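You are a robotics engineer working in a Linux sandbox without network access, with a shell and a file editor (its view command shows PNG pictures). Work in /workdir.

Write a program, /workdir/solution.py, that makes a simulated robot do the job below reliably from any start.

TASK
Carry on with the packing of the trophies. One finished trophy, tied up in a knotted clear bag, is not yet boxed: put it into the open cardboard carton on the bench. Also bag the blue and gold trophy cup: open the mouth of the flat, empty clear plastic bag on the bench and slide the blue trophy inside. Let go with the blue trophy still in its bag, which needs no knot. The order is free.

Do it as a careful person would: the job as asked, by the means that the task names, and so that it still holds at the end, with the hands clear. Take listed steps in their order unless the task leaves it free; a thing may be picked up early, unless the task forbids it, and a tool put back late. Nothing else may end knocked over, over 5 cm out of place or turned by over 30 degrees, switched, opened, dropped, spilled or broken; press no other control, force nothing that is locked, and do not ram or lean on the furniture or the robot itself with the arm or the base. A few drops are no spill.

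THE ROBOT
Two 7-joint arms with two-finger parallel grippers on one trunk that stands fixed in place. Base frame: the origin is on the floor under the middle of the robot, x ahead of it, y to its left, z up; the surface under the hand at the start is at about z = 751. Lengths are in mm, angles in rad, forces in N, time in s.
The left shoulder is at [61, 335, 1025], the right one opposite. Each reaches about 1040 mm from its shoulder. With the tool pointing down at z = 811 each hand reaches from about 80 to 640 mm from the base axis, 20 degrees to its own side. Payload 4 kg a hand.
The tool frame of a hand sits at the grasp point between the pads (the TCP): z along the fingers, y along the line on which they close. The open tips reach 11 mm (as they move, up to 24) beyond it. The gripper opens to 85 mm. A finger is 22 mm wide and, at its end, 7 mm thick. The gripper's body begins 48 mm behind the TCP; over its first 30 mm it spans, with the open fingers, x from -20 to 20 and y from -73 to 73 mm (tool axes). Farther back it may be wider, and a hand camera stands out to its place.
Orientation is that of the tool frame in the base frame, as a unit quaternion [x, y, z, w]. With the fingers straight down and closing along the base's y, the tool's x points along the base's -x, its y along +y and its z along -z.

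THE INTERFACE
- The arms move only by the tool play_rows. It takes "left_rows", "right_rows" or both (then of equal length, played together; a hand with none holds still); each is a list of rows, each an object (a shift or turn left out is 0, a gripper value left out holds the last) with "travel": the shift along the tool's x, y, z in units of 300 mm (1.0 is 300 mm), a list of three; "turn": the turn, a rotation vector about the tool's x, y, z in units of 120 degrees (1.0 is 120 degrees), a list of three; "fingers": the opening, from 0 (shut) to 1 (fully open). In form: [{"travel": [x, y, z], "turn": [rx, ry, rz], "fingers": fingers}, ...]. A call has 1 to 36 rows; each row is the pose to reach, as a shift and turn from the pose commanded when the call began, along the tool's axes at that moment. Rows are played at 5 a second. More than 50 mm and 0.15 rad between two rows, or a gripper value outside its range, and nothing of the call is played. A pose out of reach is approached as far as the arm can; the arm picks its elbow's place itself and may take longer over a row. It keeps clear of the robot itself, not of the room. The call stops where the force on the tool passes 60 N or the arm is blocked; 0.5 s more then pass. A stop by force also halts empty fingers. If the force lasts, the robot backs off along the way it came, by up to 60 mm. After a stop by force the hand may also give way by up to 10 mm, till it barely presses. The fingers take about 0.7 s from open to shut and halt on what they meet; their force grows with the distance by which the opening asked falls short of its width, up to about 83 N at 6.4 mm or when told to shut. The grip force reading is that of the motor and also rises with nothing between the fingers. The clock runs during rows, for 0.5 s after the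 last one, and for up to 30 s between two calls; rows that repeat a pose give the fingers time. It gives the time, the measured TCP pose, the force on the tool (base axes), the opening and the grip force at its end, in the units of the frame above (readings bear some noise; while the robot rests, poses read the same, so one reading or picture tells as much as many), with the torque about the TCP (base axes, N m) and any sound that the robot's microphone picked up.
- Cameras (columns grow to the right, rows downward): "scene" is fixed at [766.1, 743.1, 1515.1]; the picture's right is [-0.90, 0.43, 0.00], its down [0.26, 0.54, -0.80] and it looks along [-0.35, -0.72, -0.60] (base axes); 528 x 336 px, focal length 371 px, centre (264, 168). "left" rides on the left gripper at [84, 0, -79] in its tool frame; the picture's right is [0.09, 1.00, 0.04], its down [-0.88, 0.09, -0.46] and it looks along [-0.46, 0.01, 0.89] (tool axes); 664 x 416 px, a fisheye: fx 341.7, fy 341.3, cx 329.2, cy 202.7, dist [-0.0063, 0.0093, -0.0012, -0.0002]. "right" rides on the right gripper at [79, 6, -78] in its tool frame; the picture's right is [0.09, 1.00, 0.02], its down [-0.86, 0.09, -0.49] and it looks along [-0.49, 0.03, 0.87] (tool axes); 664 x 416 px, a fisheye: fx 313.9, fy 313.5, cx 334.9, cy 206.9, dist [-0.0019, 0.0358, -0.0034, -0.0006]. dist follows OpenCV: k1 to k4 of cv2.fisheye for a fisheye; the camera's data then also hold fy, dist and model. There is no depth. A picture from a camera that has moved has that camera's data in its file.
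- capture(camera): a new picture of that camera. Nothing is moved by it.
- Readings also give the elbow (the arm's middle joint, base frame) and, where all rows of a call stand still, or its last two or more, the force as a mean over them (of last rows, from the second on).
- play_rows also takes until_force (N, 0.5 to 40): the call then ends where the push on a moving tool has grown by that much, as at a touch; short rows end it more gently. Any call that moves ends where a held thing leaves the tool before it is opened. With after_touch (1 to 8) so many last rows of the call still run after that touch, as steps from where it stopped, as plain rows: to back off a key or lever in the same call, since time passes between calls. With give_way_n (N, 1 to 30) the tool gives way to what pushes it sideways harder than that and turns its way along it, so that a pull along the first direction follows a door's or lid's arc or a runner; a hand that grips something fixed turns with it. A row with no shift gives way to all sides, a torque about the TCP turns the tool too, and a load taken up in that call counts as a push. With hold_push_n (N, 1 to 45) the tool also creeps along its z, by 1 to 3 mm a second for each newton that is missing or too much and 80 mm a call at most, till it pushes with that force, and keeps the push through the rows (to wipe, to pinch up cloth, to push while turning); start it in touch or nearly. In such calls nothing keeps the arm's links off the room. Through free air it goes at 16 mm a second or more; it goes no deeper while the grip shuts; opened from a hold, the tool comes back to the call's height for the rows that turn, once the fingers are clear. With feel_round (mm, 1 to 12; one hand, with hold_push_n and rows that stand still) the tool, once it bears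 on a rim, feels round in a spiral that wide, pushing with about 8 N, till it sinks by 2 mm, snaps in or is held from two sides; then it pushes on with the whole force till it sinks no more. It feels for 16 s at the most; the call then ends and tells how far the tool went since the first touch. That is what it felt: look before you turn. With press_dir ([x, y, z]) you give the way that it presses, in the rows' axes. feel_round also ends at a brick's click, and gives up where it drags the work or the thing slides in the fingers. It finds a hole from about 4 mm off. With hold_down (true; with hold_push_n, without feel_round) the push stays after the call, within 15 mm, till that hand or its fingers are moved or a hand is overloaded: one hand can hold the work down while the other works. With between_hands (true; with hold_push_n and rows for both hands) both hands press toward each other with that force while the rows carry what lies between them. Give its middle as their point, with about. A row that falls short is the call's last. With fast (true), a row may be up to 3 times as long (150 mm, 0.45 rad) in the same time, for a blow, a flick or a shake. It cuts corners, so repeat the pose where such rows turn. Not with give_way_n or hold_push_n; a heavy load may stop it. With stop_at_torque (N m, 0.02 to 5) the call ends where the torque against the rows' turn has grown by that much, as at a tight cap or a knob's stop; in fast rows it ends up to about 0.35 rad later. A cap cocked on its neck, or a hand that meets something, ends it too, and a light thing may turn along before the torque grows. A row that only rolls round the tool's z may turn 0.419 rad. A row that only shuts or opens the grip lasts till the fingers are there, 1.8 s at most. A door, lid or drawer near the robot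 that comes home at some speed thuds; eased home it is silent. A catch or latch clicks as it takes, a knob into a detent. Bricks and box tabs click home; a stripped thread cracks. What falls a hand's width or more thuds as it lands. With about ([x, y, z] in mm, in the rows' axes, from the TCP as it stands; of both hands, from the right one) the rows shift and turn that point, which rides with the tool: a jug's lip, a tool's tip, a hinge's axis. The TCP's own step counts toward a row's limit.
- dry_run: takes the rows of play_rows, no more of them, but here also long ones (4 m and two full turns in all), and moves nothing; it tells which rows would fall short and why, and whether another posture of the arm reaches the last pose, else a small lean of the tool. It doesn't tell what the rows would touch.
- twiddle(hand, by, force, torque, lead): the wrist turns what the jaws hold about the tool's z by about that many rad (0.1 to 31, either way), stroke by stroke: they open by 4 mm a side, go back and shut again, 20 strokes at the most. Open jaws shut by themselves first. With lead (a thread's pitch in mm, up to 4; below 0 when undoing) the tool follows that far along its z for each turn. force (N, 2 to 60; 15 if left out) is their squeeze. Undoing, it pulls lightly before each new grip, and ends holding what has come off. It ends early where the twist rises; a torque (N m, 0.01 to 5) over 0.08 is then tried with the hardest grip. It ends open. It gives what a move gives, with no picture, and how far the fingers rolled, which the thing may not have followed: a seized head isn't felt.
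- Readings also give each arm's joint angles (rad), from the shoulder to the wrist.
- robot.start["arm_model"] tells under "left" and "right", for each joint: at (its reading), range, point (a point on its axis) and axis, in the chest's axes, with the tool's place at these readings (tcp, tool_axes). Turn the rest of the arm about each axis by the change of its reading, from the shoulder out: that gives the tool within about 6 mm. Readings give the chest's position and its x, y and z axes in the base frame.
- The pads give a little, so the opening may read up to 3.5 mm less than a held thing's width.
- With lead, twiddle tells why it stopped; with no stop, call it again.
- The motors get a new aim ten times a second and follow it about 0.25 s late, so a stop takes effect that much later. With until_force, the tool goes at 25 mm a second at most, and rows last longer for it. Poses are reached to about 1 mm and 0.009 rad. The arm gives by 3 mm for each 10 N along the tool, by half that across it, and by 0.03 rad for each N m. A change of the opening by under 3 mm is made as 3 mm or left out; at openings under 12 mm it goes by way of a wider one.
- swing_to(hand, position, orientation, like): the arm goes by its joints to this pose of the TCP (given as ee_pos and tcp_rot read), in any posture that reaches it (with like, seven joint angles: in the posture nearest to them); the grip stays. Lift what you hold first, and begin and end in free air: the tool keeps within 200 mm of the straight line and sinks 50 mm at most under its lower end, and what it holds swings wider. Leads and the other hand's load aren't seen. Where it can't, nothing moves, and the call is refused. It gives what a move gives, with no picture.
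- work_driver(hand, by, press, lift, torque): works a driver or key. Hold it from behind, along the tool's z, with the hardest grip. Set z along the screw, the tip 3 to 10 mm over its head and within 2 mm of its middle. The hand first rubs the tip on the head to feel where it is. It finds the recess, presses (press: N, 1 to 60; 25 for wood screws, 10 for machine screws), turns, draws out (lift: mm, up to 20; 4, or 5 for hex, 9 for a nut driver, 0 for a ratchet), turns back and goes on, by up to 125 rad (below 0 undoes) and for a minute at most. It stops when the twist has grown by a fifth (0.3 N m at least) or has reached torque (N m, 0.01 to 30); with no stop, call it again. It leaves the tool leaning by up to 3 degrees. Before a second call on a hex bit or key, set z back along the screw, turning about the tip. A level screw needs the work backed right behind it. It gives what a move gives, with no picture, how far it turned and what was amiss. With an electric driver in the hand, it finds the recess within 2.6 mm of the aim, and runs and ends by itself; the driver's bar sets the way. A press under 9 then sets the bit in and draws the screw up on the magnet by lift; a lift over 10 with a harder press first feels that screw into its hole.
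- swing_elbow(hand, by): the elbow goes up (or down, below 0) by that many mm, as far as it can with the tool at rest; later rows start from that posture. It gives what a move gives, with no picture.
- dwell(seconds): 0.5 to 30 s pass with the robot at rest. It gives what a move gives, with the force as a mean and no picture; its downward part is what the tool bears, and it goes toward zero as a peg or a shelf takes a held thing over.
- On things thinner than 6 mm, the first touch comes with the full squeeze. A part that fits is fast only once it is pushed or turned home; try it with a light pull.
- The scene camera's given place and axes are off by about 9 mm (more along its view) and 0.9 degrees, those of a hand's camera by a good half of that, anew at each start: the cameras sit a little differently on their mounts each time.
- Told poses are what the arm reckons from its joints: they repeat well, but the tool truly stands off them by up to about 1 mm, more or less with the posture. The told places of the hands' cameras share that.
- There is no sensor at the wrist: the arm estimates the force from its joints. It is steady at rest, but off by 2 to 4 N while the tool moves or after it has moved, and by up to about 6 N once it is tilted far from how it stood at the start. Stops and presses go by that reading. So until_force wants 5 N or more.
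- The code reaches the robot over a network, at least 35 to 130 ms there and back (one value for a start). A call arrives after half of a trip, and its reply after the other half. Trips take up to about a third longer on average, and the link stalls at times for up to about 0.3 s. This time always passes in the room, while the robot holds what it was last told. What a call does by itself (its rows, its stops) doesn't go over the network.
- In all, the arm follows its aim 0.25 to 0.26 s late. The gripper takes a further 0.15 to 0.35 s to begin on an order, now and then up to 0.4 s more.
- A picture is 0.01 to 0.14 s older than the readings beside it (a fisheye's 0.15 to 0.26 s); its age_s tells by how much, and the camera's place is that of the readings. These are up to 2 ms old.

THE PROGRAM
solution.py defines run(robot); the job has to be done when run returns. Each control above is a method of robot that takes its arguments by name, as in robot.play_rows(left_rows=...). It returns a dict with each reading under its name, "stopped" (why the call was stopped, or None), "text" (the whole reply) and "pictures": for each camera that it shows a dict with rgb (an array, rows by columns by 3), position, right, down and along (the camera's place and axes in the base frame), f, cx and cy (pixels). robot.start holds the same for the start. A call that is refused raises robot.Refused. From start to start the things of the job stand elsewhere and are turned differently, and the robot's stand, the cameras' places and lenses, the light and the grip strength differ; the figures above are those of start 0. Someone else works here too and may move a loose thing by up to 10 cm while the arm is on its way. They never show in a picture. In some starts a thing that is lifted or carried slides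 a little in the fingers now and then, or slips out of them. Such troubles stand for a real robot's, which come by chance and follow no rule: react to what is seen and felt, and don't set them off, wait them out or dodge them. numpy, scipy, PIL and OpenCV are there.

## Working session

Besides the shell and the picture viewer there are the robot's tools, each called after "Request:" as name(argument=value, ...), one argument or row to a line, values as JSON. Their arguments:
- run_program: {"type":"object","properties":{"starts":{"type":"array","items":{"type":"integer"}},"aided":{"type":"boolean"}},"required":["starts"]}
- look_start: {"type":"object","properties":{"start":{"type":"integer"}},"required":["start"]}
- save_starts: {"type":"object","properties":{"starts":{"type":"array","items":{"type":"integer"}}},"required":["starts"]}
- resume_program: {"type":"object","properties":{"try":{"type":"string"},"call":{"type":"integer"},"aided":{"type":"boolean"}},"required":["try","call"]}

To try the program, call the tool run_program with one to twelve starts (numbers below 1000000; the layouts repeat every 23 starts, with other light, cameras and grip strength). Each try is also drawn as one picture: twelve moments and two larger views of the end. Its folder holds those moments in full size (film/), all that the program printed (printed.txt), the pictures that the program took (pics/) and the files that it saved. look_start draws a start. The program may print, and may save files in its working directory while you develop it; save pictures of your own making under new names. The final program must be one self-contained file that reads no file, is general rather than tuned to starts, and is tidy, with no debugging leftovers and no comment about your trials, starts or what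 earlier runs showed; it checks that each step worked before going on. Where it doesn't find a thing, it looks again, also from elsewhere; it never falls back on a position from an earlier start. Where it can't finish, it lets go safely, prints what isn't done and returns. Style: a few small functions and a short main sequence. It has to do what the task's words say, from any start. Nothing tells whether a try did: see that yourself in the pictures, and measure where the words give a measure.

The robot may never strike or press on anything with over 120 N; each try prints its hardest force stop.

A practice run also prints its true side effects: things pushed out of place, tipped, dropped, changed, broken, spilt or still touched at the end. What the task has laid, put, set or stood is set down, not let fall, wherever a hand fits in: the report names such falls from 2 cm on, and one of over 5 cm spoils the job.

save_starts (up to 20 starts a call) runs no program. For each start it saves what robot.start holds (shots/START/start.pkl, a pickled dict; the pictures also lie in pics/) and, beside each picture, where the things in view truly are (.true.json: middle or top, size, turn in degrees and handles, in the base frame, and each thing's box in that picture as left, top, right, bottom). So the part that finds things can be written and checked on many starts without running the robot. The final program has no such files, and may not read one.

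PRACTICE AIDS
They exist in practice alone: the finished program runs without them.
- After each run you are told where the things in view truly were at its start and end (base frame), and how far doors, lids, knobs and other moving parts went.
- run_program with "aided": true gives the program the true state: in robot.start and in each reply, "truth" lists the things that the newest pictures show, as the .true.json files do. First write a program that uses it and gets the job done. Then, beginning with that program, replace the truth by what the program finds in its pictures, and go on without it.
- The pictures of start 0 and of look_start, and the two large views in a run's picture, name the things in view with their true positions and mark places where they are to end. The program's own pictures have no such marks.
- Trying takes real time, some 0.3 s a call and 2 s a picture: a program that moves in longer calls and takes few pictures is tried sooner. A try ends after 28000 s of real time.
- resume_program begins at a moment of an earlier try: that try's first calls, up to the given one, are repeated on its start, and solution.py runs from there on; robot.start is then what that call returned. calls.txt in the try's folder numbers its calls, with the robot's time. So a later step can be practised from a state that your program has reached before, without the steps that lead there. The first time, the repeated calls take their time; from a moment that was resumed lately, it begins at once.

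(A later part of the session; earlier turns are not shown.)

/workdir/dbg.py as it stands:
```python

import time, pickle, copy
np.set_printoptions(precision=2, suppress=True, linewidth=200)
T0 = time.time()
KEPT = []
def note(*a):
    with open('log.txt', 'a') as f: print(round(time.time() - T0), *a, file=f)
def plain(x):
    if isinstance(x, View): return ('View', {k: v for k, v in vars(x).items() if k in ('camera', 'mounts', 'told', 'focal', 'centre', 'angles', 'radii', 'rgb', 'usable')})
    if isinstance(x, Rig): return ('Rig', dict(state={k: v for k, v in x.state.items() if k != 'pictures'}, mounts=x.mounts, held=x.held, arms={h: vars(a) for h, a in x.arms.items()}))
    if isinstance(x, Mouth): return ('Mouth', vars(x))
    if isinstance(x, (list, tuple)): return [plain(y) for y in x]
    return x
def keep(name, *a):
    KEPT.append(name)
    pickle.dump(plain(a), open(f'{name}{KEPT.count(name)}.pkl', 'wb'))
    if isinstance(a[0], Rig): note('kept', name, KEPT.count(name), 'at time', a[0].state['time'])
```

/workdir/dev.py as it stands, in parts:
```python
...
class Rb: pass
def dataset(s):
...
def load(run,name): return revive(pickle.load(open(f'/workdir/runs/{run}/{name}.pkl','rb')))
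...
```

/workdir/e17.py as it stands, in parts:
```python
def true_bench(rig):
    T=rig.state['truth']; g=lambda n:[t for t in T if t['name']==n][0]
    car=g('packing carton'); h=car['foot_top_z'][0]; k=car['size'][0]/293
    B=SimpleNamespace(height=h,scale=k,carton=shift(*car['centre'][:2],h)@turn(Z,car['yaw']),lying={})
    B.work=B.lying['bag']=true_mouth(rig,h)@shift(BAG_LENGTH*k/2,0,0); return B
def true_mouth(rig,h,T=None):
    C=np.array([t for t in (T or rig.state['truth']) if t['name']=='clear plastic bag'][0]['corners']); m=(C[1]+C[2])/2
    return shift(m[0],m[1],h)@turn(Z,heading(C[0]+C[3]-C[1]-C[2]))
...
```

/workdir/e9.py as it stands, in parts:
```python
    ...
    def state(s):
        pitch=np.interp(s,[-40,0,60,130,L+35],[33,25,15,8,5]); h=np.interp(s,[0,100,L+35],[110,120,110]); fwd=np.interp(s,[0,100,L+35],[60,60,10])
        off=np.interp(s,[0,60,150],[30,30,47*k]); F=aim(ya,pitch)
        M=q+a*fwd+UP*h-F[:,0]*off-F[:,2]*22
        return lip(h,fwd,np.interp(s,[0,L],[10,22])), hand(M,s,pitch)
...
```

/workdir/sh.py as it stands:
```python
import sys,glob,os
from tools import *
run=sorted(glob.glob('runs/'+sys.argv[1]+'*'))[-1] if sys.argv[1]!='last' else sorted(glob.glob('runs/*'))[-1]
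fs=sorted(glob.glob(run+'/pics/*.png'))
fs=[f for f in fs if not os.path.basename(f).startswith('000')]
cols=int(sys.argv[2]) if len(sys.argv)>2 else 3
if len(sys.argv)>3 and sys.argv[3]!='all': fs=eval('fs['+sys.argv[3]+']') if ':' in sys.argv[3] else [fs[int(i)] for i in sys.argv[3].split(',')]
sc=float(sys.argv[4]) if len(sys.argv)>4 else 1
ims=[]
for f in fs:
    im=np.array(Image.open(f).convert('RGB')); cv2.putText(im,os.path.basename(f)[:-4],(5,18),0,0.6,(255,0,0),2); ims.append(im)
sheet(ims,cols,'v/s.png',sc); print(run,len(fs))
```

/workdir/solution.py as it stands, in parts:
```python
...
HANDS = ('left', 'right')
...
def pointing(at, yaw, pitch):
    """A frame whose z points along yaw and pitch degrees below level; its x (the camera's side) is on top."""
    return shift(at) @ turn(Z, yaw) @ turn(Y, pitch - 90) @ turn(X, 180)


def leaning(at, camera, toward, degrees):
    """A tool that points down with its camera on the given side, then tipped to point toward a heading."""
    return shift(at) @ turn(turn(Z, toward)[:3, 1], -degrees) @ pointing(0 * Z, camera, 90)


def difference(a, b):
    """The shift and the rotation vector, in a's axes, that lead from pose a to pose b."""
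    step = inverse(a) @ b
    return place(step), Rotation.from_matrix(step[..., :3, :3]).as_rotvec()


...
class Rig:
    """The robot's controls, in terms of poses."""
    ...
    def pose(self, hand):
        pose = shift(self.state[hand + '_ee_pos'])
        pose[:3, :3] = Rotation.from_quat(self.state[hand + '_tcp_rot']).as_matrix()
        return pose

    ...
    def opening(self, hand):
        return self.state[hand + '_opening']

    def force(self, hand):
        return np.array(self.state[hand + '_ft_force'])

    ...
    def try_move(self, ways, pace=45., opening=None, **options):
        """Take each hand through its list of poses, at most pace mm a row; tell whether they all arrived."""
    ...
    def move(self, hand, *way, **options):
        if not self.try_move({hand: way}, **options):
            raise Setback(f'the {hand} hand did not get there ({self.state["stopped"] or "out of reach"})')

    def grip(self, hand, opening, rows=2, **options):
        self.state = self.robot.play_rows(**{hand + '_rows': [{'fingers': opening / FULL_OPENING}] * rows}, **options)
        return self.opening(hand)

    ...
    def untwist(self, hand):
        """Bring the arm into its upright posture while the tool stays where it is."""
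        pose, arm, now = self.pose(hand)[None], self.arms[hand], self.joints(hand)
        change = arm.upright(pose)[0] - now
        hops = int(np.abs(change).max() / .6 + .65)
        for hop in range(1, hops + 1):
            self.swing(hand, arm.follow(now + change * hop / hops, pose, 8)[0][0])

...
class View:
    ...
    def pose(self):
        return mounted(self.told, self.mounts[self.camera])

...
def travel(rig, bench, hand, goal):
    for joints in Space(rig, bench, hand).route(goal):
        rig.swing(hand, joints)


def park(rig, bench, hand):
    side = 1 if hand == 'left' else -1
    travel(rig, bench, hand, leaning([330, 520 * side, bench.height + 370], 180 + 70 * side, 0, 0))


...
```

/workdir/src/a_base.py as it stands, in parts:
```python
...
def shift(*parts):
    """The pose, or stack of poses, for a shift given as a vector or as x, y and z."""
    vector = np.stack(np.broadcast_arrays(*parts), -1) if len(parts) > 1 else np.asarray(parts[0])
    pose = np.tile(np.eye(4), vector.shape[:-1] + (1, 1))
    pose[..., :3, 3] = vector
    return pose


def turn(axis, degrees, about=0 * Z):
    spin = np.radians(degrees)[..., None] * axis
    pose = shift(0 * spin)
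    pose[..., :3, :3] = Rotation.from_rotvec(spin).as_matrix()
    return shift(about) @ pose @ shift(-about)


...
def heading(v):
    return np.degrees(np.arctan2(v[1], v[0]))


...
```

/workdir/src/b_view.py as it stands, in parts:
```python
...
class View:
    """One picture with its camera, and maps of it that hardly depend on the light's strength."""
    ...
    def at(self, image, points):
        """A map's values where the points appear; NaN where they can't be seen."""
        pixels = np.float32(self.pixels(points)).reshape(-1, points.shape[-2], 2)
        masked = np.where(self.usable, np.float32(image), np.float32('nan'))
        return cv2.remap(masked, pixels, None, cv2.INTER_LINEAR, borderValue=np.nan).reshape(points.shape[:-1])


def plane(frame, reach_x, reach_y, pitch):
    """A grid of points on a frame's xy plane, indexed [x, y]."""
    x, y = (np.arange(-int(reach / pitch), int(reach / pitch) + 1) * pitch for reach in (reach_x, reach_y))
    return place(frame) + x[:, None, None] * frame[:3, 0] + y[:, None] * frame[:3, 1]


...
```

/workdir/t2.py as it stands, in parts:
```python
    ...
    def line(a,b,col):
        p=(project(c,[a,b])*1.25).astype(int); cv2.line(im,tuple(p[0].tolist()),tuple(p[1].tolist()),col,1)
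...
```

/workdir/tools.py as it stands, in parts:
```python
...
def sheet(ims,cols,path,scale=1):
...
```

View /workdir/v/s.png

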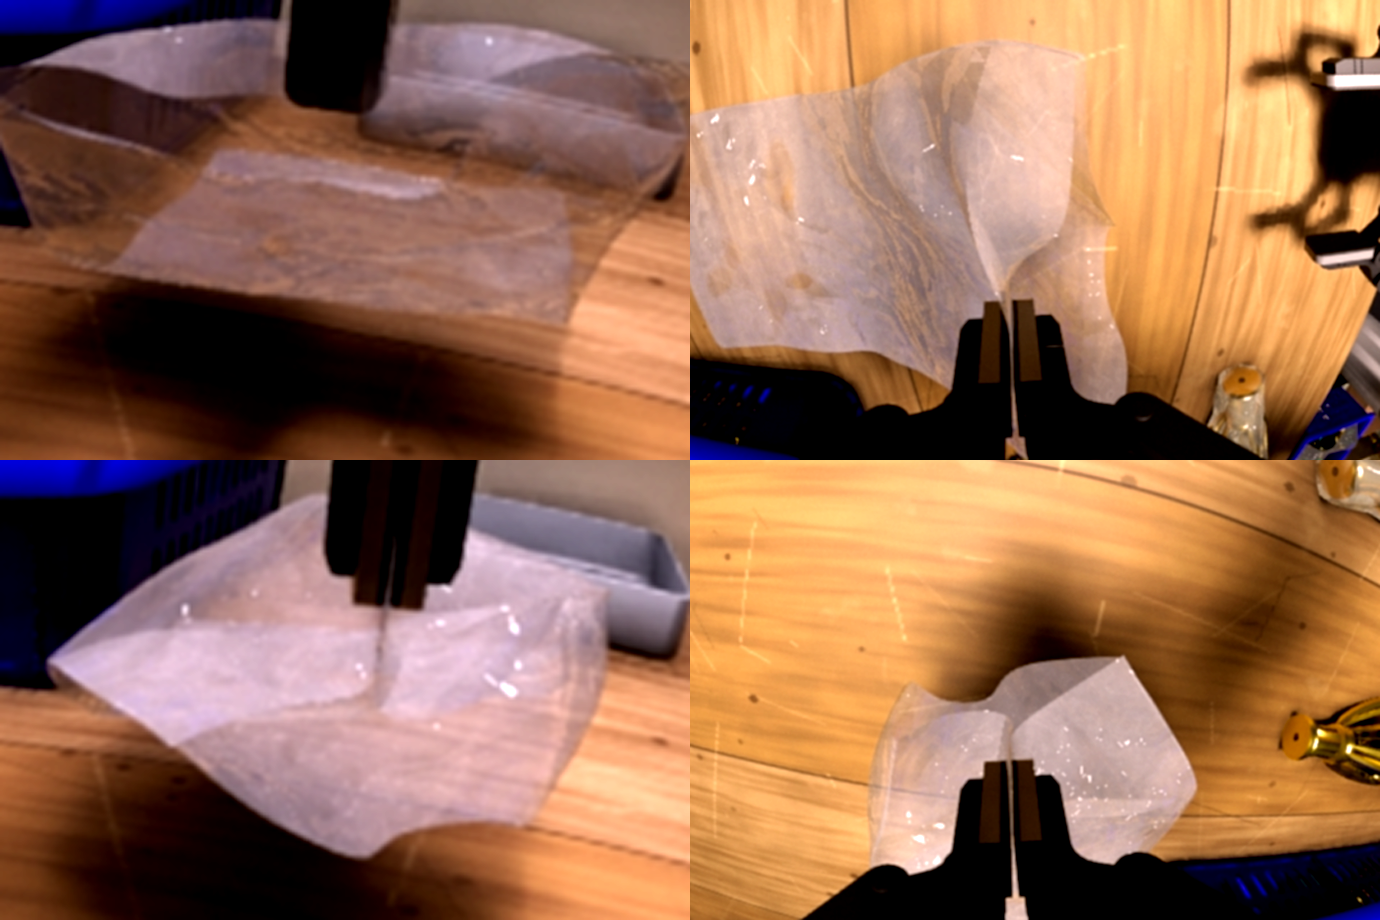

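```bash
cd /workdir && python - <<'EOF'
s=open('e17.py').read()
head=s[:s.index('def run')]
open('exp.py','w').write(head+'''
def prelude(robot):
    rig=Rig(robot); B=true_bench(rig); k=B.scale; M=true_mouth(rig,B.height)
    rig.try_move({h:[leaning([360,220*s,1170+B.height-750],180,0,0)] for h,s in zip(HANDS,(1,-1))},opening=85.)
    for h in HANDS: rig.untwist(h)
    park(rig,B,'left'); travel(rig,B,'right',M@pointing([-95,-35,65],10,15))
    rig.try_move({'right':[M@pointing([-125,-45,42],14,8)]})
    travel(rig,B,'left',M@leaning([70,0,170],185,0,0))
    return rig,B,k,M
''')
EOF
cat > e18.py <<'EOF'
def run(robot):
    rig,B,k,M=prelude(robot)
    d=14; op=42*k if k>1.05 else 62*k
    P=lambda h,x=0: M@leaning([d+x,0,h],182,0,0)
    rig.grip('left',op)
    rig.move('left',P(50),pace=30); rig.move('left',P(26))
    rig.grip('left',op,5,hold_push_n=4)
    def rec(t):
        note(t,rig.opening('left'),round(rig.pose('left')[2,3]-B.height,1),rig.force('left'),rig.state['stopped']); robot.capture(camera='left'); robot.capture(camera='right')
    for o in (op*.8,op*.55,op*.3,0):
        rig.grip('left',o,2,hold_push_n=4); rec(o)
    for h in (45,75):
        rig.try_move({'left':[P(h)]},pace=12); rec(h)
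EOF
cat src/*.py dbg.py exp.py e18.py > solution.py
cat > pv.py <<'EOF'
import sys,glob,os
from tools import *
ims=[]; W=int(sys.argv[2]); cols=1440//W; ry=int(sys.argv[3])
for d in sorted(glob.glob('runs/'+sys.argv[1]+'*')):
    R=sorted(glob.glob(d+'/pics/*_right.png'))[1:]
    for cam,c,w in (('right',(350,ry),300),('left',(345,240),400))[:int(sys.argv[4])]:
        for f in R:
            n=int(os.path.basename(f)[:3]); f=f if cam=='right' else f'{d}/pics/{n-1:03d}_left.png'
            im=np.array(Image.open(f).convert('RGB')); im=cv2.resize(cv2.getRectSubPix(im,(w,int(w*.66)),c),(W,int(W*.66)),interpolation=cv2.INTER_CUBIC)
            ims.append(np.clip(im*(235/np.percentile(im,99)),0,255).astype(np.uint8))
sheet(ims,cols,'v/s.png',1)
EOF
```

```text
(no output)
```

Request:
run_program(
  starts=[35,37],
  aided=true,
)

```text
start 35: the program ran to its end; ended at 42 s after 34 calls; force stops 0; side effects: stock cup lies mostly off the cloth; picture: runs/029_start35/film.png
truly, at the start (base frame, mm): knotted trophy pack middle [312.0, 338.0, 764.0], turned 32.0 degrees; packing carton middle [789.0, -457.0, 810.0], turned 5.0 degrees; trophy cup middle [395.0, -156.0, 772.0], turned 97.0 degrees; clear plastic bag middle [638.0, 126.0, 743.0]
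truly, at the end (base frame, mm): knotted trophy pack middle [312.0, 338.0, 764.0], turned 32.0 degrees; packing carton middle [789.0, -457.0, 810.0], turned 5.0 degrees; trophy cup middle [395.0, -156.0, 772.0], turned 97.0 degrees; clear plastic bag middle [637.0, 130.0, 743.0]; trophy cup middle [515.0, 390.0, 772.0], turned -74.0 degrees; trophy cup middle [774.0, 312.0, 780.0], turned -155.0 degrees; weighing tray middle [901.0, 109.0, 760.0], turned 6.0 degrees; shallow crate middle [765.0, 427.0, 791.0], turned 6.0 degrees; trophy cup middle [768.0, 427.0, 779.0], turned -3.0 degrees; trophy lid middle [889.0, 324.0, 784.0], turned -155.0 degrees
truly, parts that move: packing carton left flap turns from 0 (shut) to 125 (open) degrees: 125 at the start, 125 to 125 on the way, 125 at the end

start 37: the program ran to its end; ended at 47 s after 34 calls; force stops 0; side effects: bag is still touched; stock cup lies mostly off the cloth; picture: runs/029_start37/film.png
truly, at the start (base frame, mm): knotted trophy pack middle [333.0, 365.0, 881.0], turned 22.0 degrees; packing carton middle [903.0, -524.0, 934.0], turned -78.0 degrees; trophy cup middle [362.0, -211.0, 890.0], turned 92.0 degrees; clear plastic bag middle [664.0, 95.0, 857.0]
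truly, at the end (base frame, mm): knotted trophy pack middle [333.0, 365.0, 881.0], turned 22.0 degrees; packing carton middle [903.0, -524.0, 934.0], turned -78.0 degrees; trophy cup middle [362.0, -211.0, 890.0], turned 92.0 degrees; clear plastic bag middle [649.0, 93.0, 861.0]; trophy cup middle [543.0, 408.0, 890.0], turned -78.0 degrees; trophy cup middle [835.0, 300.0, 899.0], turned 163.0 degrees
```

```bash
cd /workdir && cat runs/029*/log.txt; python pv.py 029 480 140 1
```

```text
34 48.24573378839591 48.4 25.6 [0.2 2.1 3.5] None
38 33.16894197952219 33.1 25.6 [0.1 2.1 3.5] None
44 18.092150170648463 18.5 25.4 [0.  1.3 2.7] None
52 0 0.0 24.7 [0.  1.1 4.6] None
57 45 0.0 44.6 [-0.1  1.1  0.9] None
60 75 0.0 75.1 [ 0.9  1.1 -0.6] None
35 37.61365187713311 37.2 24.0 [ 0.6 -1.4  2.6] None
41 25.85938566552901 26.3 24.2 [ 0.6 -1.3  3.1] None
51 14.105119453924914 13.7 24.5 [ 0.7 -1.6  3.1] None
84 0 1.1 24.2 [-0.3 -1.4  4.1] None
91 45 1.1 44.5 [-0.9 -1.8  0.1] None
97 75 1.1 75.4 [ 0.4 -2.5  0.6] None
```

View /workdir/v/s.png

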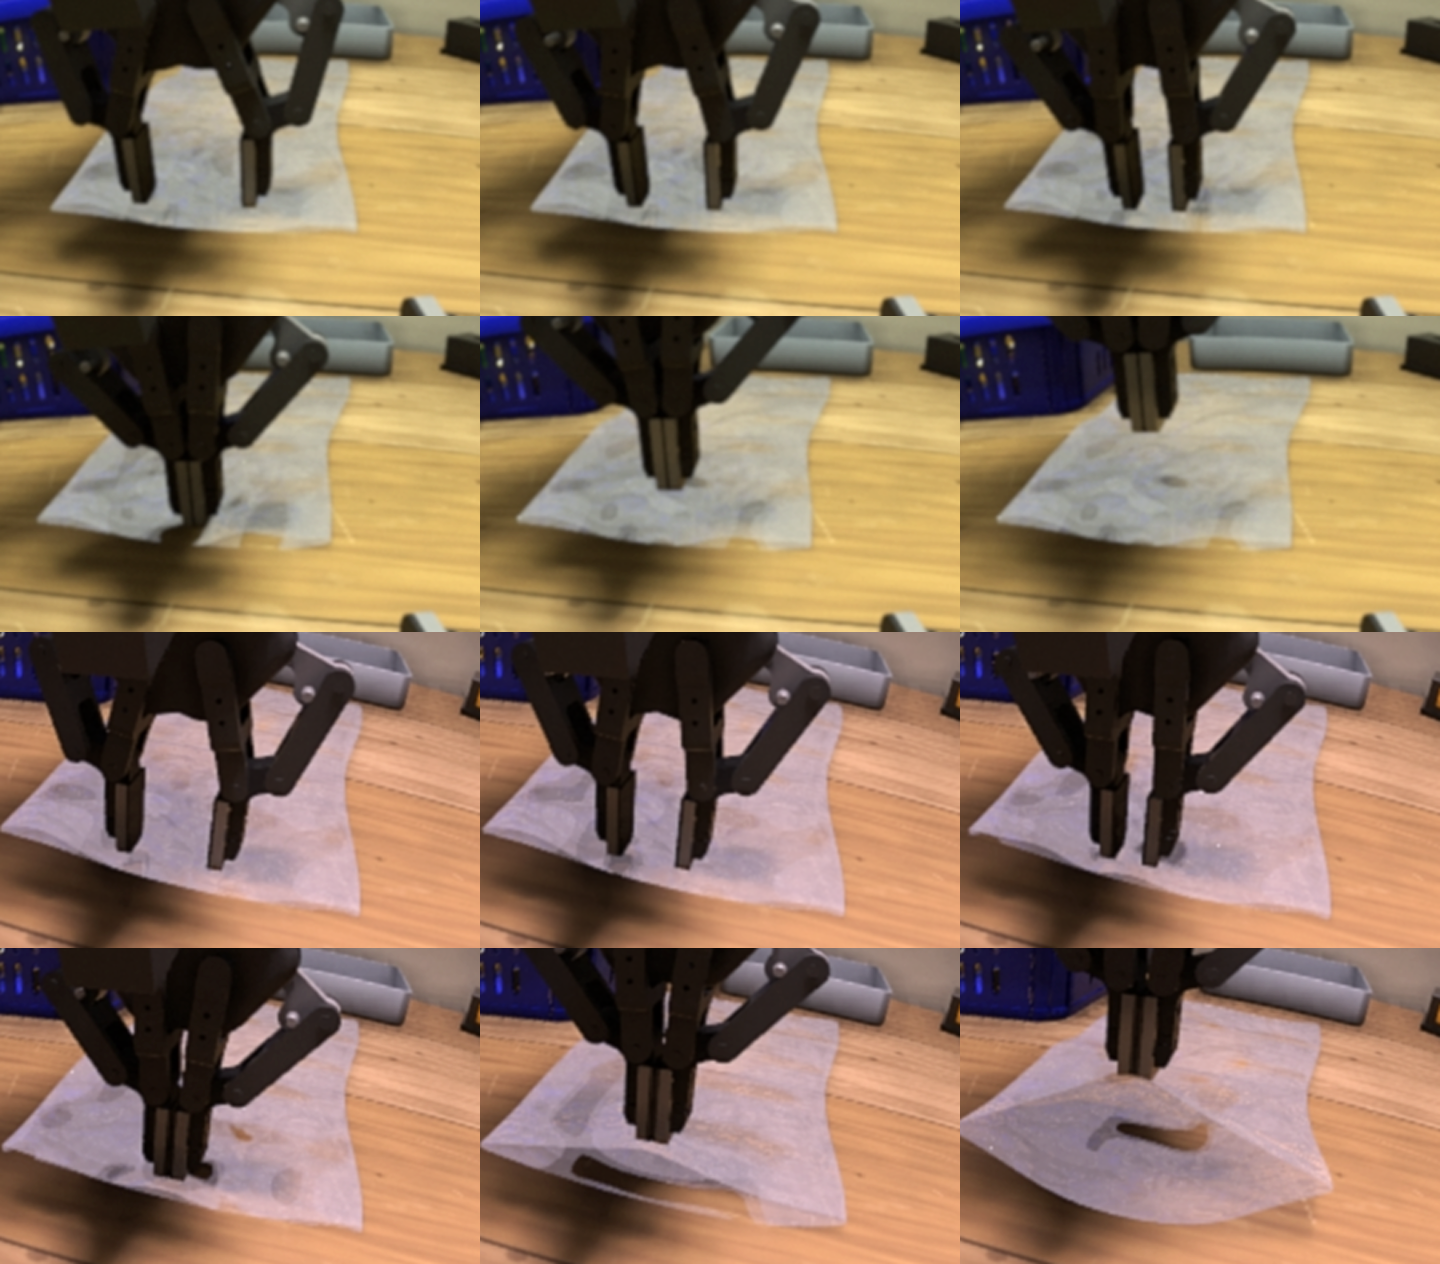

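```bash
cd /workdir && cat > t23.py <<'EOF'
from dev import *
import json
from PIL import Image
def pic(f):
    j=json.load(open(f[:-4]+'.json')); j['rgb']=np.array(Image.open(f).convert('RGB')); r=Rb(); r.mounts={'scene':np.zeros(6)}; return View(j,'scene',r)
if __name__=='__main__':
  ims=[]
  for f,s in (('runs/028_start35/pics/079_left.png',35),('runs/028_start35/pics/020_left.png',35),('runs/025_start23/pics/107_left.png',23),('runs/028_start37/pics/020_left.png',37)):
    if not os.path.exists(f): f=sorted(glob.glob(os.path.dirname(f)+'/*_left.png'))[6 if '079' in f else 1]
    v=pic(f); _,_,tr=dataset(s); C=tr['bag']; k=tr['k']
    F=shift(*C.mean(0)[:2],tr['zt']+2)@turn(Z,heading(C[0]+C[3]-C[1]-C[2]))
    g=plane(F,175*k,100*k,.5*k); im=np.nan_to_num(np.dstack([v.at(v.rgb[...,c],g) for c in range(3)])).transpose(1,0,2)
    m=np.median(im[100:300,100:400],axis=(0,1)); im=np.clip((im/m-1)*420+140,0,255).astype(np.uint8).copy()
    for y in range(-80,81,20): cv2.line(im,(0,200+2*y),(10,200+2*y),(255,0,0))
    ims.append(im)
  sheet(ims,2,'v/s.png',1)
EOF
python t23.py
```

```text
(no output)
```

View /workdir/v/s.png

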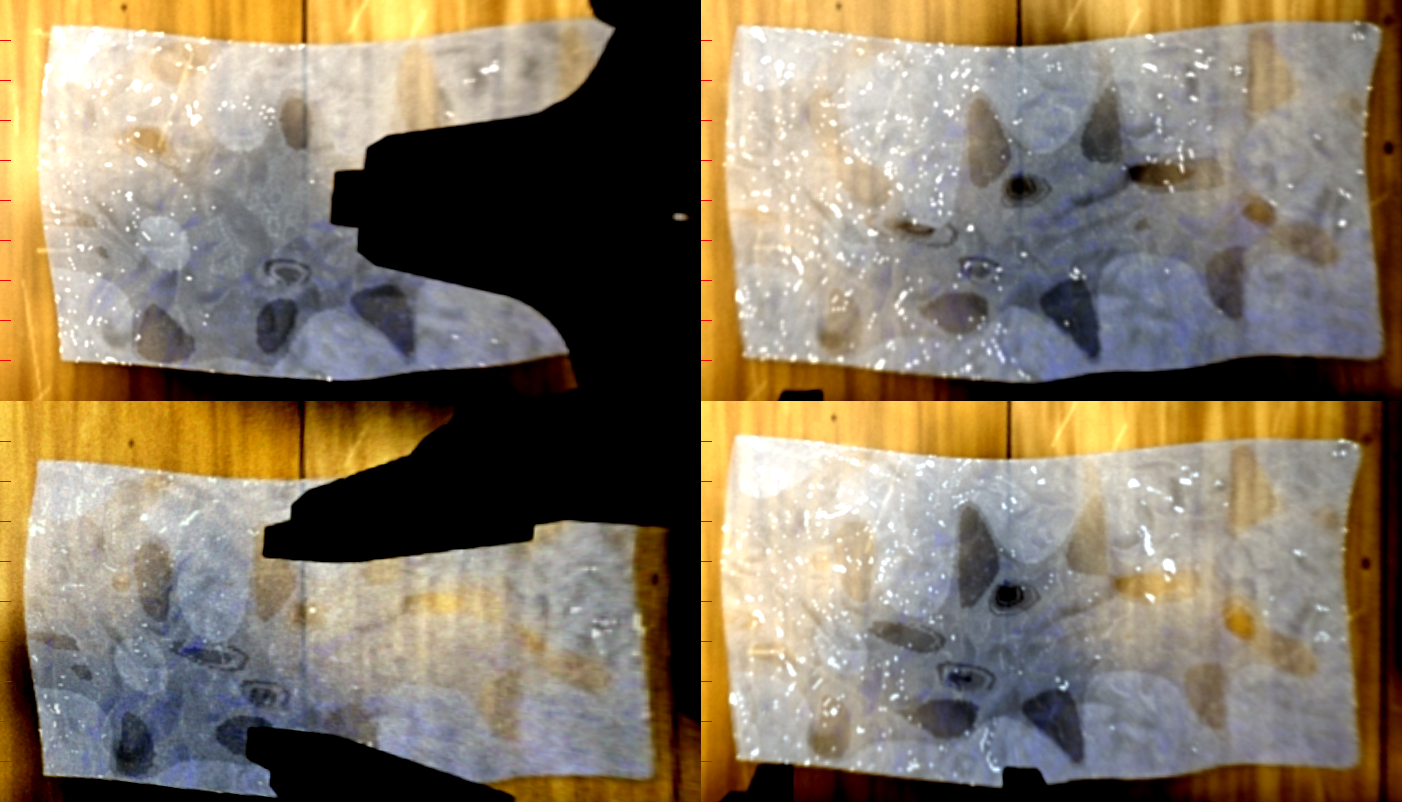

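```bash
cd /workdir && ls runs/029_start37/pics | grep png | tr '\n' ' '; python - <<'EOF'
import glob
from tools import *
R=sorted(glob.glob('runs/029_start37/pics/*_right.png'))[1:]
ims=[]
for cam in 'rl':
  for i in (3,4,5):
    f=R[i]; n=int(f.split('/')[-1][:3])
    ff,c,w=(f,(310,185-[0,0,0,15,45][i]),(120,90)) if cam=='r' else (f'runs/029_start37/pics/{n-1:03d}_left.png',(335,260),(240,180))
    im=np.array(Image.open(ff).convert('RGB')); c=cv2.resize(cv2.getRectSubPix(im,w,c),(480,360),interpolation=cv2.INTER_CUBIC)
    ims.append((255*(c/c.max())**.7).astype(np.uint8))
sheet(ims,3,'v/s.png',1)
EOF
```

```text
000_left.png 000_right.png 000_scene.png 023_left.png 024_right.png 027_left.png 028_right.png 030_left.png 031_right.png 034_left.png 035_right.png 037_left.png 038_right.png 040_left.png 041_right.png Traceback (most recent call last):
  File "<stdin>", line 8, in <module>
IndexError: list index out of range
```

View /workdir/v/s.png

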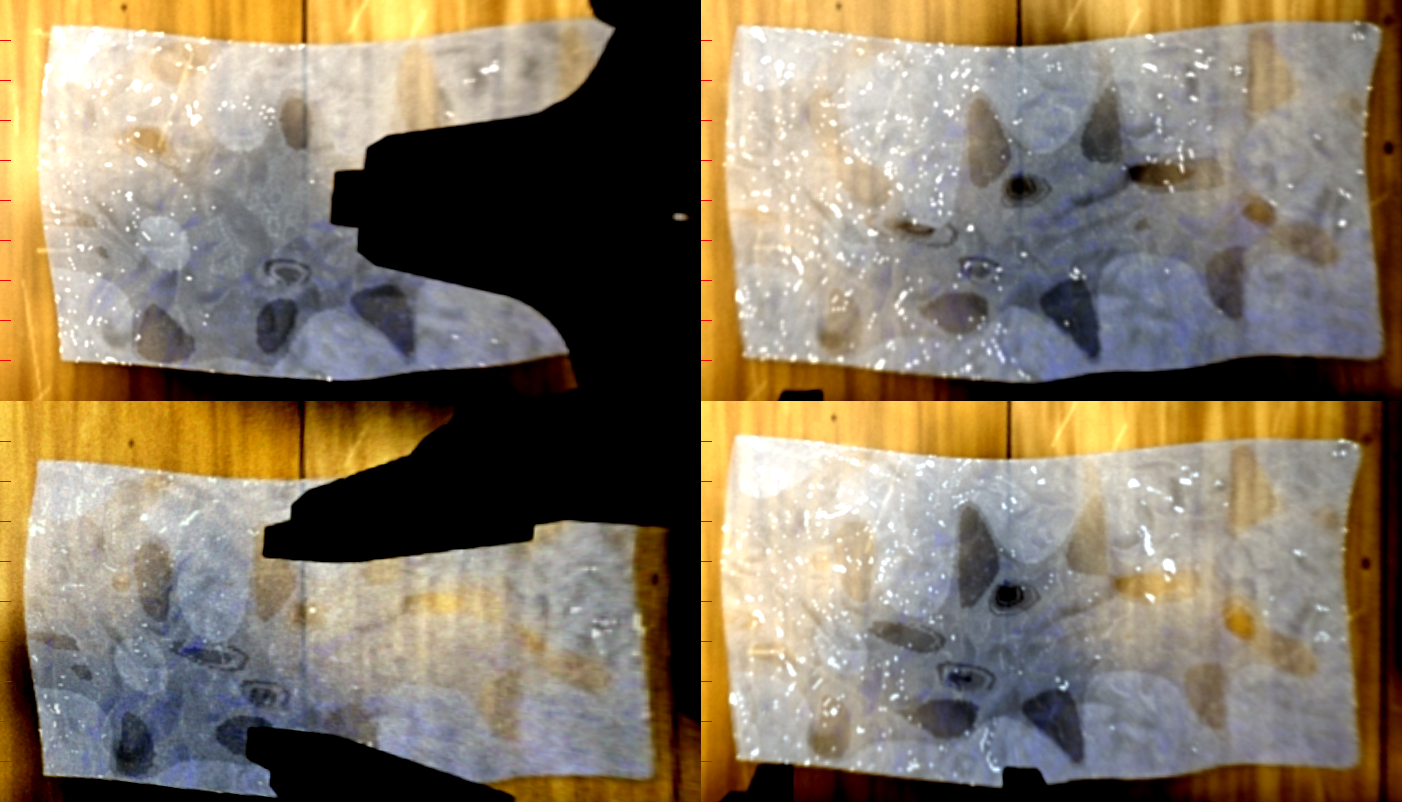

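```bash
cd /workdir && python - <<'EOF'
import glob
from tools import *
R=sorted(glob.glob('runs/029_start37/pics/*_right.png'))[1:]
ims=[]
for cam in 'rl':
  for i in (3,4,5):
    f=R[i]; n=int(f.split('/')[-1][:3])
    ff,c,w=(f,(310,185-[0,0,0,0,15,45][i]),(120,90)) if cam=='r' else (f'runs/029_start37/pics/{n-1:03d}_left.png',(335,260),(240,180))
    im=np.array(Image.open(ff).convert('RGB')); c=cv2.resize(cv2.getRectSubPix(im,w,c),(480,360),interpolation=cv2.INTER_CUBIC)
    ims.append((255*(c/c.max())**.7).astype(np.uint8))
sheet(ims,3,'v/s.png',1)
EOF
```

```text
(no output)
```

View /workdir/v/s.png

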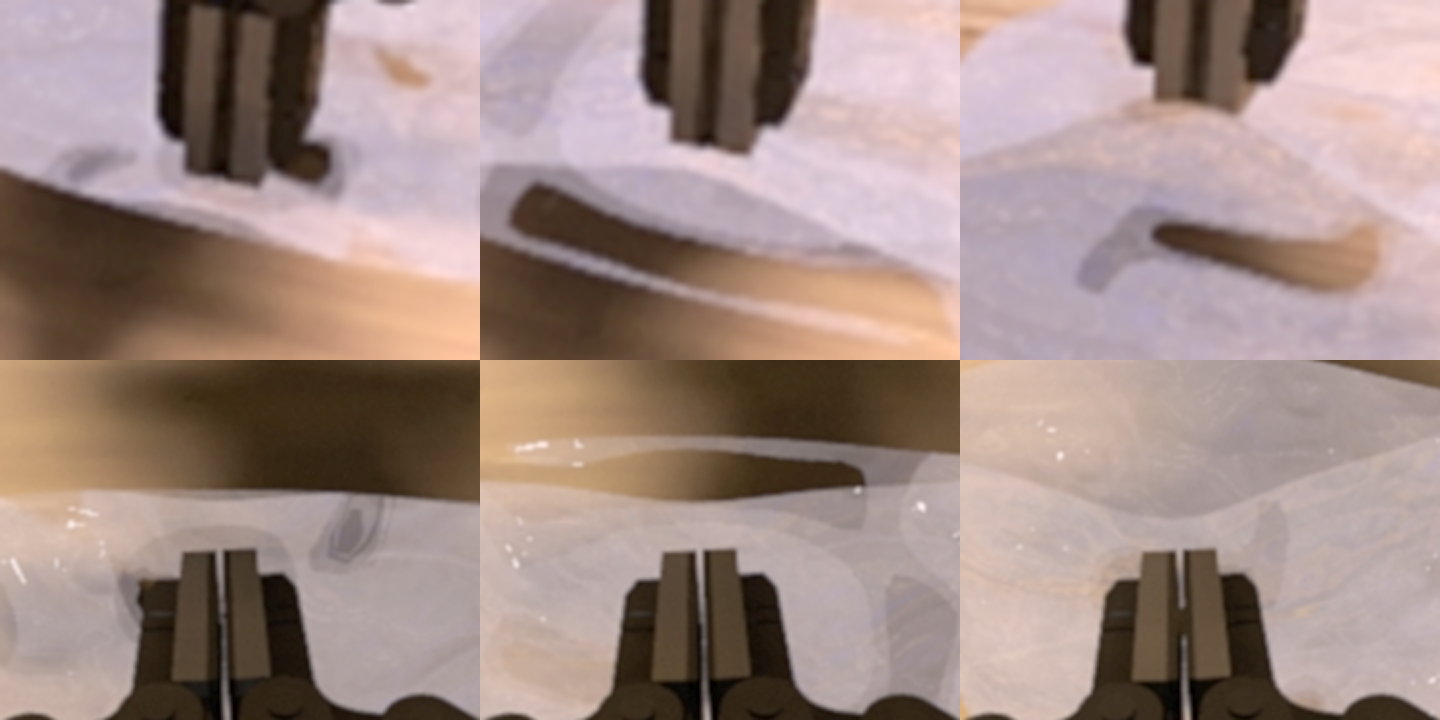

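```bash
cd /workdir && cat > e19.py <<'EOF'
def run(robot):
    rig,B,k,M=prelude(robot)
    for d,y,ops,f in VARIANTS:
        P=lambda h,x=0: M@leaning([d+x,y,h],182,0,0)
        rig.grip('left',ops[0])
        rig.move('left',P(45),pace=30); rig.move('left',P(27)); f0=rig.force('left')[2]
        rig.grip('left',ops[0],4,hold_push_n=f); z0=rig.pose('left')[2,3]-B.height
        for o in ops[1:]: rig.grip('left',o,2,hold_push_n=f)
        z1=rig.pose('left')[2,3]-B.height; o1=rig.opening('left'); f1=rig.force('left')[2]
        rig.try_move({'left':[P(65)]},pace=20)
        robot.capture(camera='right')
        o2=rig.opening('left')
        if o2>.3:
            rig.try_move({'left':[P(32)]},pace=20); rig.grip('left',30); rig.try_move({'left':[P(80)]},pace=25)
        M0=M; M=true_mouth(rig,B.height,robot.capture(camera='left')['truth'])
        note(d,y,ops,f,'->',o1,o2,'z',round(z0,1),round(z1,1),'f',f0,f1,'moved',difference(M0,M)[0][:2].round())
VARIANTS=[(14,0,(40,26,14,0),8),(14,0,(14,0),8),(14,0,(14,0),4),(14,0,(14,0),15),(-3,0,(14,0),8),(-3,0,(26,14,0),4),(14,-6,(26,14,0),8),(14,6,(26,14,0),8),(35,0,(26,14,0),8)]
EOF
cat src/*.py dbg.py exp.py e19.py > solution.py
```

```text
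(no output)
```

Request:
run_program(
  starts=[35,37],
  aided=true,
)

```text
start 35: the program ran to its end; ended at 132 s after 96 calls; force stops 0; side effects: stock cup lies mostly off the cloth; picture: runs/030_start35/film.png
truly, at the start (base frame, mm): knotted trophy pack middle [312.0, 338.0, 764.0], turned 32.0 degrees; packing carton middle [789.0, -457.0, 810.0], turned 5.0 degrees; trophy cup middle [395.0, -156.0, 772.0], turned 97.0 degrees; clear plastic bag middle [638.0, 126.0, 743.0]
truly, at the end (base frame, mm): knotted trophy pack middle [312.0, 338.0, 764.0], turned 32.0 degrees; packing carton middle [789.0, -457.0, 810.0], turned 5.0 degrees; trophy cup middle [395.0, -156.0, 772.0], turned 97.0 degrees; clear plastic bag middle [625.0, 89.0, 749.0]; weighing tray middle [901.0, 109.0, 760.0], turned 6.0 degrees; trophy cup middle [774.0, 312.0, 780.0], turned -155.0 degrees; trophy base middle [920.0, -98.0, 763.0], turned -29.0 degrees; trophy cup middle [515.0, 390.0, 772.0], turned -74.0 degrees; trophy lid middle [889.0, 324.0, 784.0], turned -155.0 degrees; shallow crate middle [765.0, 427.0, 791.0], turned 6.0 degrees; trophy cup middle [768.0, 427.0, 779.0], turned -3.0 degrees; packing carton rear flap middle [778.0, -314.0, 953.0], turned to 96.0 degrees (shut 0.0, open 110.0)
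truly, parts that move: packing carton left flap turns from 0 (shut) to 125 (open) degrees: 125 at the start, 125 to 125 on the way, 125 at the end; packing carton rear flap turns from 0 (shut) to 110 (open) degrees: 96 at the start, 96 to 96 on the way, 96 at the end

start 37: the program ran to its end; ended at 120 s after 96 calls; force stops 0; side effects: bag was pushed out of place; stock cup lies mostly off the cloth; picture: runs/030_start37/film.png
truly, at the start (base frame, mm): knotted trophy pack middle [333.0, 365.0, 881.0], turned 22.0 degrees; packing carton middle [903.0, -524.0, 934.0], turned -78.0 degrees; trophy cup middle [362.0, -211.0, 890.0], turned 92.0 degrees; clear plastic bag middle [664.0, 95.0, 857.0]
truly, at the end (base frame, mm): knotted trophy pack middle [333.0, 365.0, 881.0], turned 22.0 degrees; packing carton middle [903.0, -524.0, 934.0], turned -78.0 degrees; trophy cup middle [362.0, -211.0, 890.0], turned 92.0 degrees; clear plastic bag middle [682.0, 43.0, 863.0]; weighing tray middle [965.0, 55.0, 877.0], turned 2.0 degrees; trophy cup middle [835.0, 300.0, 899.0], turned 163.0 degrees; trophy base middle [995.0, -178.0, 880.0], turned -103.0 degrees; packing carton left flap middle [859.0, -322.0, 1080.0], turned to 125.1 degrees (shut 0.0, open 125.0); trophy cup middle [543.0, 408.0, 890.0], turned -78.0 degrees
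truly, parts that move: packing carton left flap turns from 0 (shut) to 125 (open) degrees: 125.1 at the start, 125.1 to 125.1 on the way, 125.1 at the end
```

```bash
cd /workdir && cat runs/030*/log.txt; python pv.py 030 240 160 1
```

```text
99 14 0 (40, 26, 14, 0) 8 -> 1.6 1.6 z 23.7 25.0 f 3.8 7.6 moved [135. -79.]
128 14 0 (14, 0) 8 -> 0.0 0.0 z 25.2 24.8 f 1.0 8.1 moved [-1. -4.]
155 14 0 (14, 0) 4 -> 0.0 0.0 z 25.1 24.6 f 1.8 4.0 moved [1. 8.]
180 14 0 (14, 0) 15 -> 0.0 0.0 z 24.9 24.6 f 1.5 14.7 moved [-5.  4.]
200 -3 0 (14, 0) 8 -> 0.0 0.0 z 25.0 24.7 f 1.3 7.6 moved [-6. -3.]
237 -3 0 (26, 14, 0) 4 -> 0.0 0.0 z 24.5 24.6 f 0.6 3.9 moved [-1. 13.]
272 14 -6 (26, 14, 0) 8 -> 0.0 0.0 z 24.7 24.7 f 1.6 8.4 moved [-7.  1.]
312 14 6 (26, 14, 0) 8 -> 0.0 0.0 z 24.6 24.7 f 1.1 6.8 moved [-11.  -3.]
362 35 0 (26, 14, 0) 8 -> 1.6 1.6 z 24.5 24.9 f 1.9 7.1 moved [-7.  3.]
72 14 0 (40, 26, 14, 0) 8 -> 1.7 1.7 z 22.9 24.2 f 1.9 8.9 moved [154. -82.]
105 14 0 (14, 0) 8 -> 0.0 0.0 z 24.4 23.9 f 0.5 7.9 moved [-1. -7.]
130 14 0 (14, 0) 4 -> 0.0 0.0 z 24.5 24.2 f 1.8 3.8 moved [-0. -2.]
174 14 0 (14, 0) 15 -> 0.8 0.8 z 24.5 24.1 f 2.6 14.6 moved [ 1. -5.]
198 -3 0 (14, 0) 8 -> 0.0 0.0 z 24.3 23.9 f 1.9 7.8 moved [-4.  1.]
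228 -3 0 (26, 14, 0) 4 -> 0.0 0.0 z 23.8 23.9 f 0.3 3.1 moved [-12.   8.]
268 14 -6 (26, 14, 0) 8 -> 0.0 0.0 z 24.1 24.2 f 1.7 7.3 moved [-12.   1.]
309 14 6 (26, 14, 0) 8 -> 0.0 0.0 z 23.9 24.1 f 2.3 7.9 moved [-13.   5.]
343 35 0 (26, 14, 0) 8 -> 0.0 0.0 z 23.9 24.0 f -0.3 7.6 moved [-10.   3.]
```

View /workdir/v/s.png

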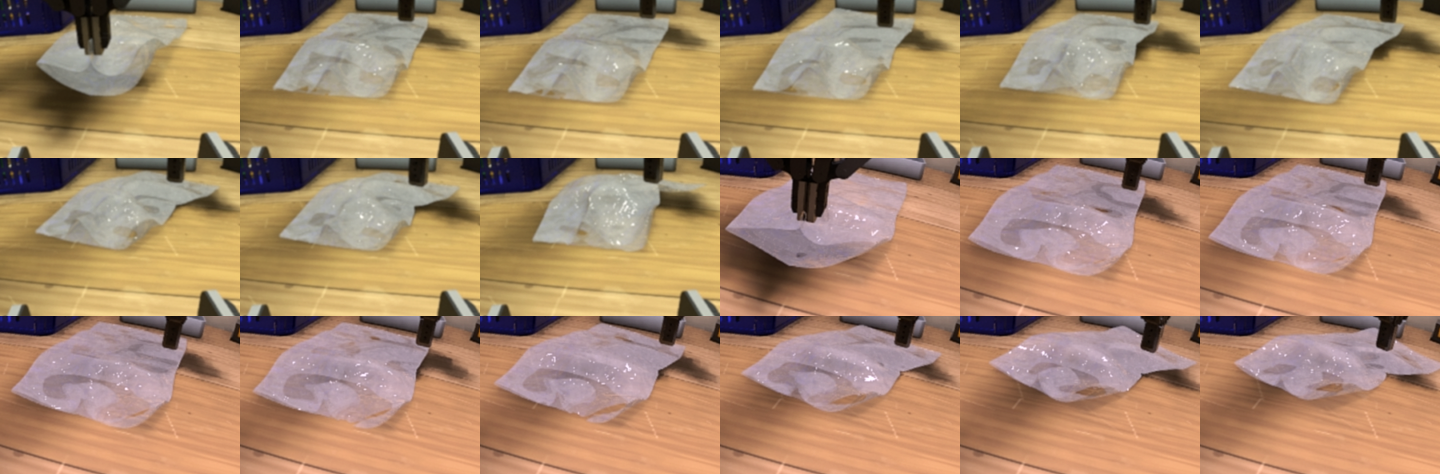

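```bash
cd /workdir && for r in 013 014 015; do echo == $r; sed -n '/^def run/,$p' runs/${r}_start14/solution.py | tail -14 | cut -c1-190; cut -c1-120 runs/${r}_start14/printed.txt | tail -8; done; python sh.py 013 6 all 0.36; cp v/s.png v/s1.png; python sh.py 014 6 all 0.36
```

```text
== 013
    def state(s):
        pitch=np.interp(s,[-40,0,90,L+35],[45,40,32,8]); h=np.interp(s,[0,100,L+35],[110,125,100]); fwd=np.interp(s,[0,L+35],[30,10])
        off=np.interp(s,[0,120],[42,48*k]); F=aim(ya,pitch)
        M=q+a*fwd+UP*h-F[:,0]*off-F[:,2]*20
        return lip(h,fwd,22), hand(M,s,pitch)
    g.move(right=state(-40)[1],step=20)
    g.look('left'); g.look('right')
    S=[-40,0,40,80,120,160,200,L,L+35]
    for s0,s1 in zip(S,S[1:]):
        P=[state(s) for s in np.linspace(s0,s1,6)[1:]]
        r=g.play({'left':[x[0] for x in P],'right':[x[1] for x in P]})
        g.look('left'); g.look('right')
        say(round(s1),r['left_opening'],r['left_ft_force'],r['right_opening'],r['right_ft_force'],r['stopped'],round(time.time()-g.t0))
    g.look('scene')
0 1.5 [-0.8, -0.8, 0.9] 3.3 [-1.1, 1.1, -2.2] None 120
40 1.5 [-0.4, 0.8, 1.7] 3.3 [-3.5, 2.6, -1.4] None 132
80 1.5 [-2.1, -0.3, 0.4] 3.3 [-1.5, 1.6, 0.5] None 144
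120 1.5 [0.7, -0.1, 1.5] 4.5 [-0.8, 2.3, 0.5] None 160
160 1.5 [6.3, 3.0, -2.9] 5.1 [-4.6, 0.6, 1.2] None 186
200 1.5 [17.6, 6.8, 2.2] 7.5 [-17.4, -5.2, -4.5] None 216
254 1.5 [30.1, 10.0, 1.0] 10.8 [-30.0, -8.2, -2.9] None 234
289 1.5 [5.1, 2.9, -3.2] 8.7 [-5.8, 2.4, 0.9] stopped in row 3 (left hand): the arm was blocked; the commanded pose is n
== 014
    g = Rig(robot)
    def st(t): say(t,g.last['time'],g.last['right_opening'],g.last['right_finger_force'])
    st('start')
    g.grip('right',0,hold=1); st('again')
    g.grip('right',0,hold=4); st('again')
    g.grip('right',1,hold=1); st('1')
    g.grip('right',0,hold=1); st('0')
    g.look('right')
    g.grip('right',13,hold=1); st('13')
    g.look('right')
    g.grip('right',0,hold=1); st('0')
    g.look('right')
    g.move(right=(g.cmd['right'][0]+[0,0,100],None),step=20); st('lift')
    g.look('right'); say(tro(g))
again 19.1 5.1 22.9
again 20.6 5.1 22.6
1 21.6 5.1 23.1
0 22.5 5.1 22.3
13 23.9 12.9 0.0
0 25.4 5.1 22.8
lift 27.0 3.3 20.7
{'name': 'trophy cup', 'centre': [361.0, -214.0, 968.0], 'size': [94.0, 99.0, 254.0], 'yaw': 84.0, 'tilt': 72, 'foot_top
== 015
    g = Rig(robot)
    def st(t): say(t,g.last['time'],g.last['right_opening'],g.last['right_finger_force'],g.last['right_ft_force'])
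    p,R=g.cmd['right']
    for w in (45,70,9):
        g.grip('right',w,hold=1); g.grip('right',0,hold=2); st(w)
    g.grip('right',24,hold=1); g.play({'right':[(p,R,f) for f in (20,16,12,8,4,0,0,0,0)]}); st('ramp')
    g.grip('right',24,hold=1); g.grip('right',2,hold=2); st('to 2'); g.grip('right',0,hold=2); st('then 0')
    g.grip('right',24,hold=1); g.play({'right':[(p+[0,0,i*.2],R,0) for i in range(1,9)]}); st('moving')
    g.grip('right',24,hold=1); g.move(right=(p+R[:,2]*10+[0,0,3],R)); g.grip('right',0,hold=2); st('deeper')
    g.look('right')
    g.grip('right',24,hold=1); g.move(right=(p+R[:,2]*10+[0,0,10],R)); g.grip('right',0,hold=2); st('deeper higher')
    g.look('right')
    g.move(right=(g.cmd['right'][0]+[0,0,100],None),step=20); st('lift')
    g.look('right'); say(tro(g))
ramp 32.2 5.1 23.3 [-0.6, 1.4, 0.0]
to 2 35.9 5.1 22.4 [-0.7, 0.9, -0.1]
then 0 37.1 5.1 22.6 [-0.6, 1.0, -0.1]
moving 41.0 5.1 22.3 [0.0, 2.5, 1.1]
deeper 44.8 6.0 24.5 [0.9, 2.2, 0.0]
deeper higher 48.8 7.2 24.7 [-0.3, 2.5, -0.6]
lift 50.4 7.2 24.8 [1.3, 0.9, -0.8]
{'name': 'trophy cup', 'centre': [363.0, -207.0, 998.0], 'size': [94.0, 99.0, 254.0], 'yaw': 16.0, 'tilt': 83, 'foot_top
runs/013_start14 21
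runs/014_start14 4
```

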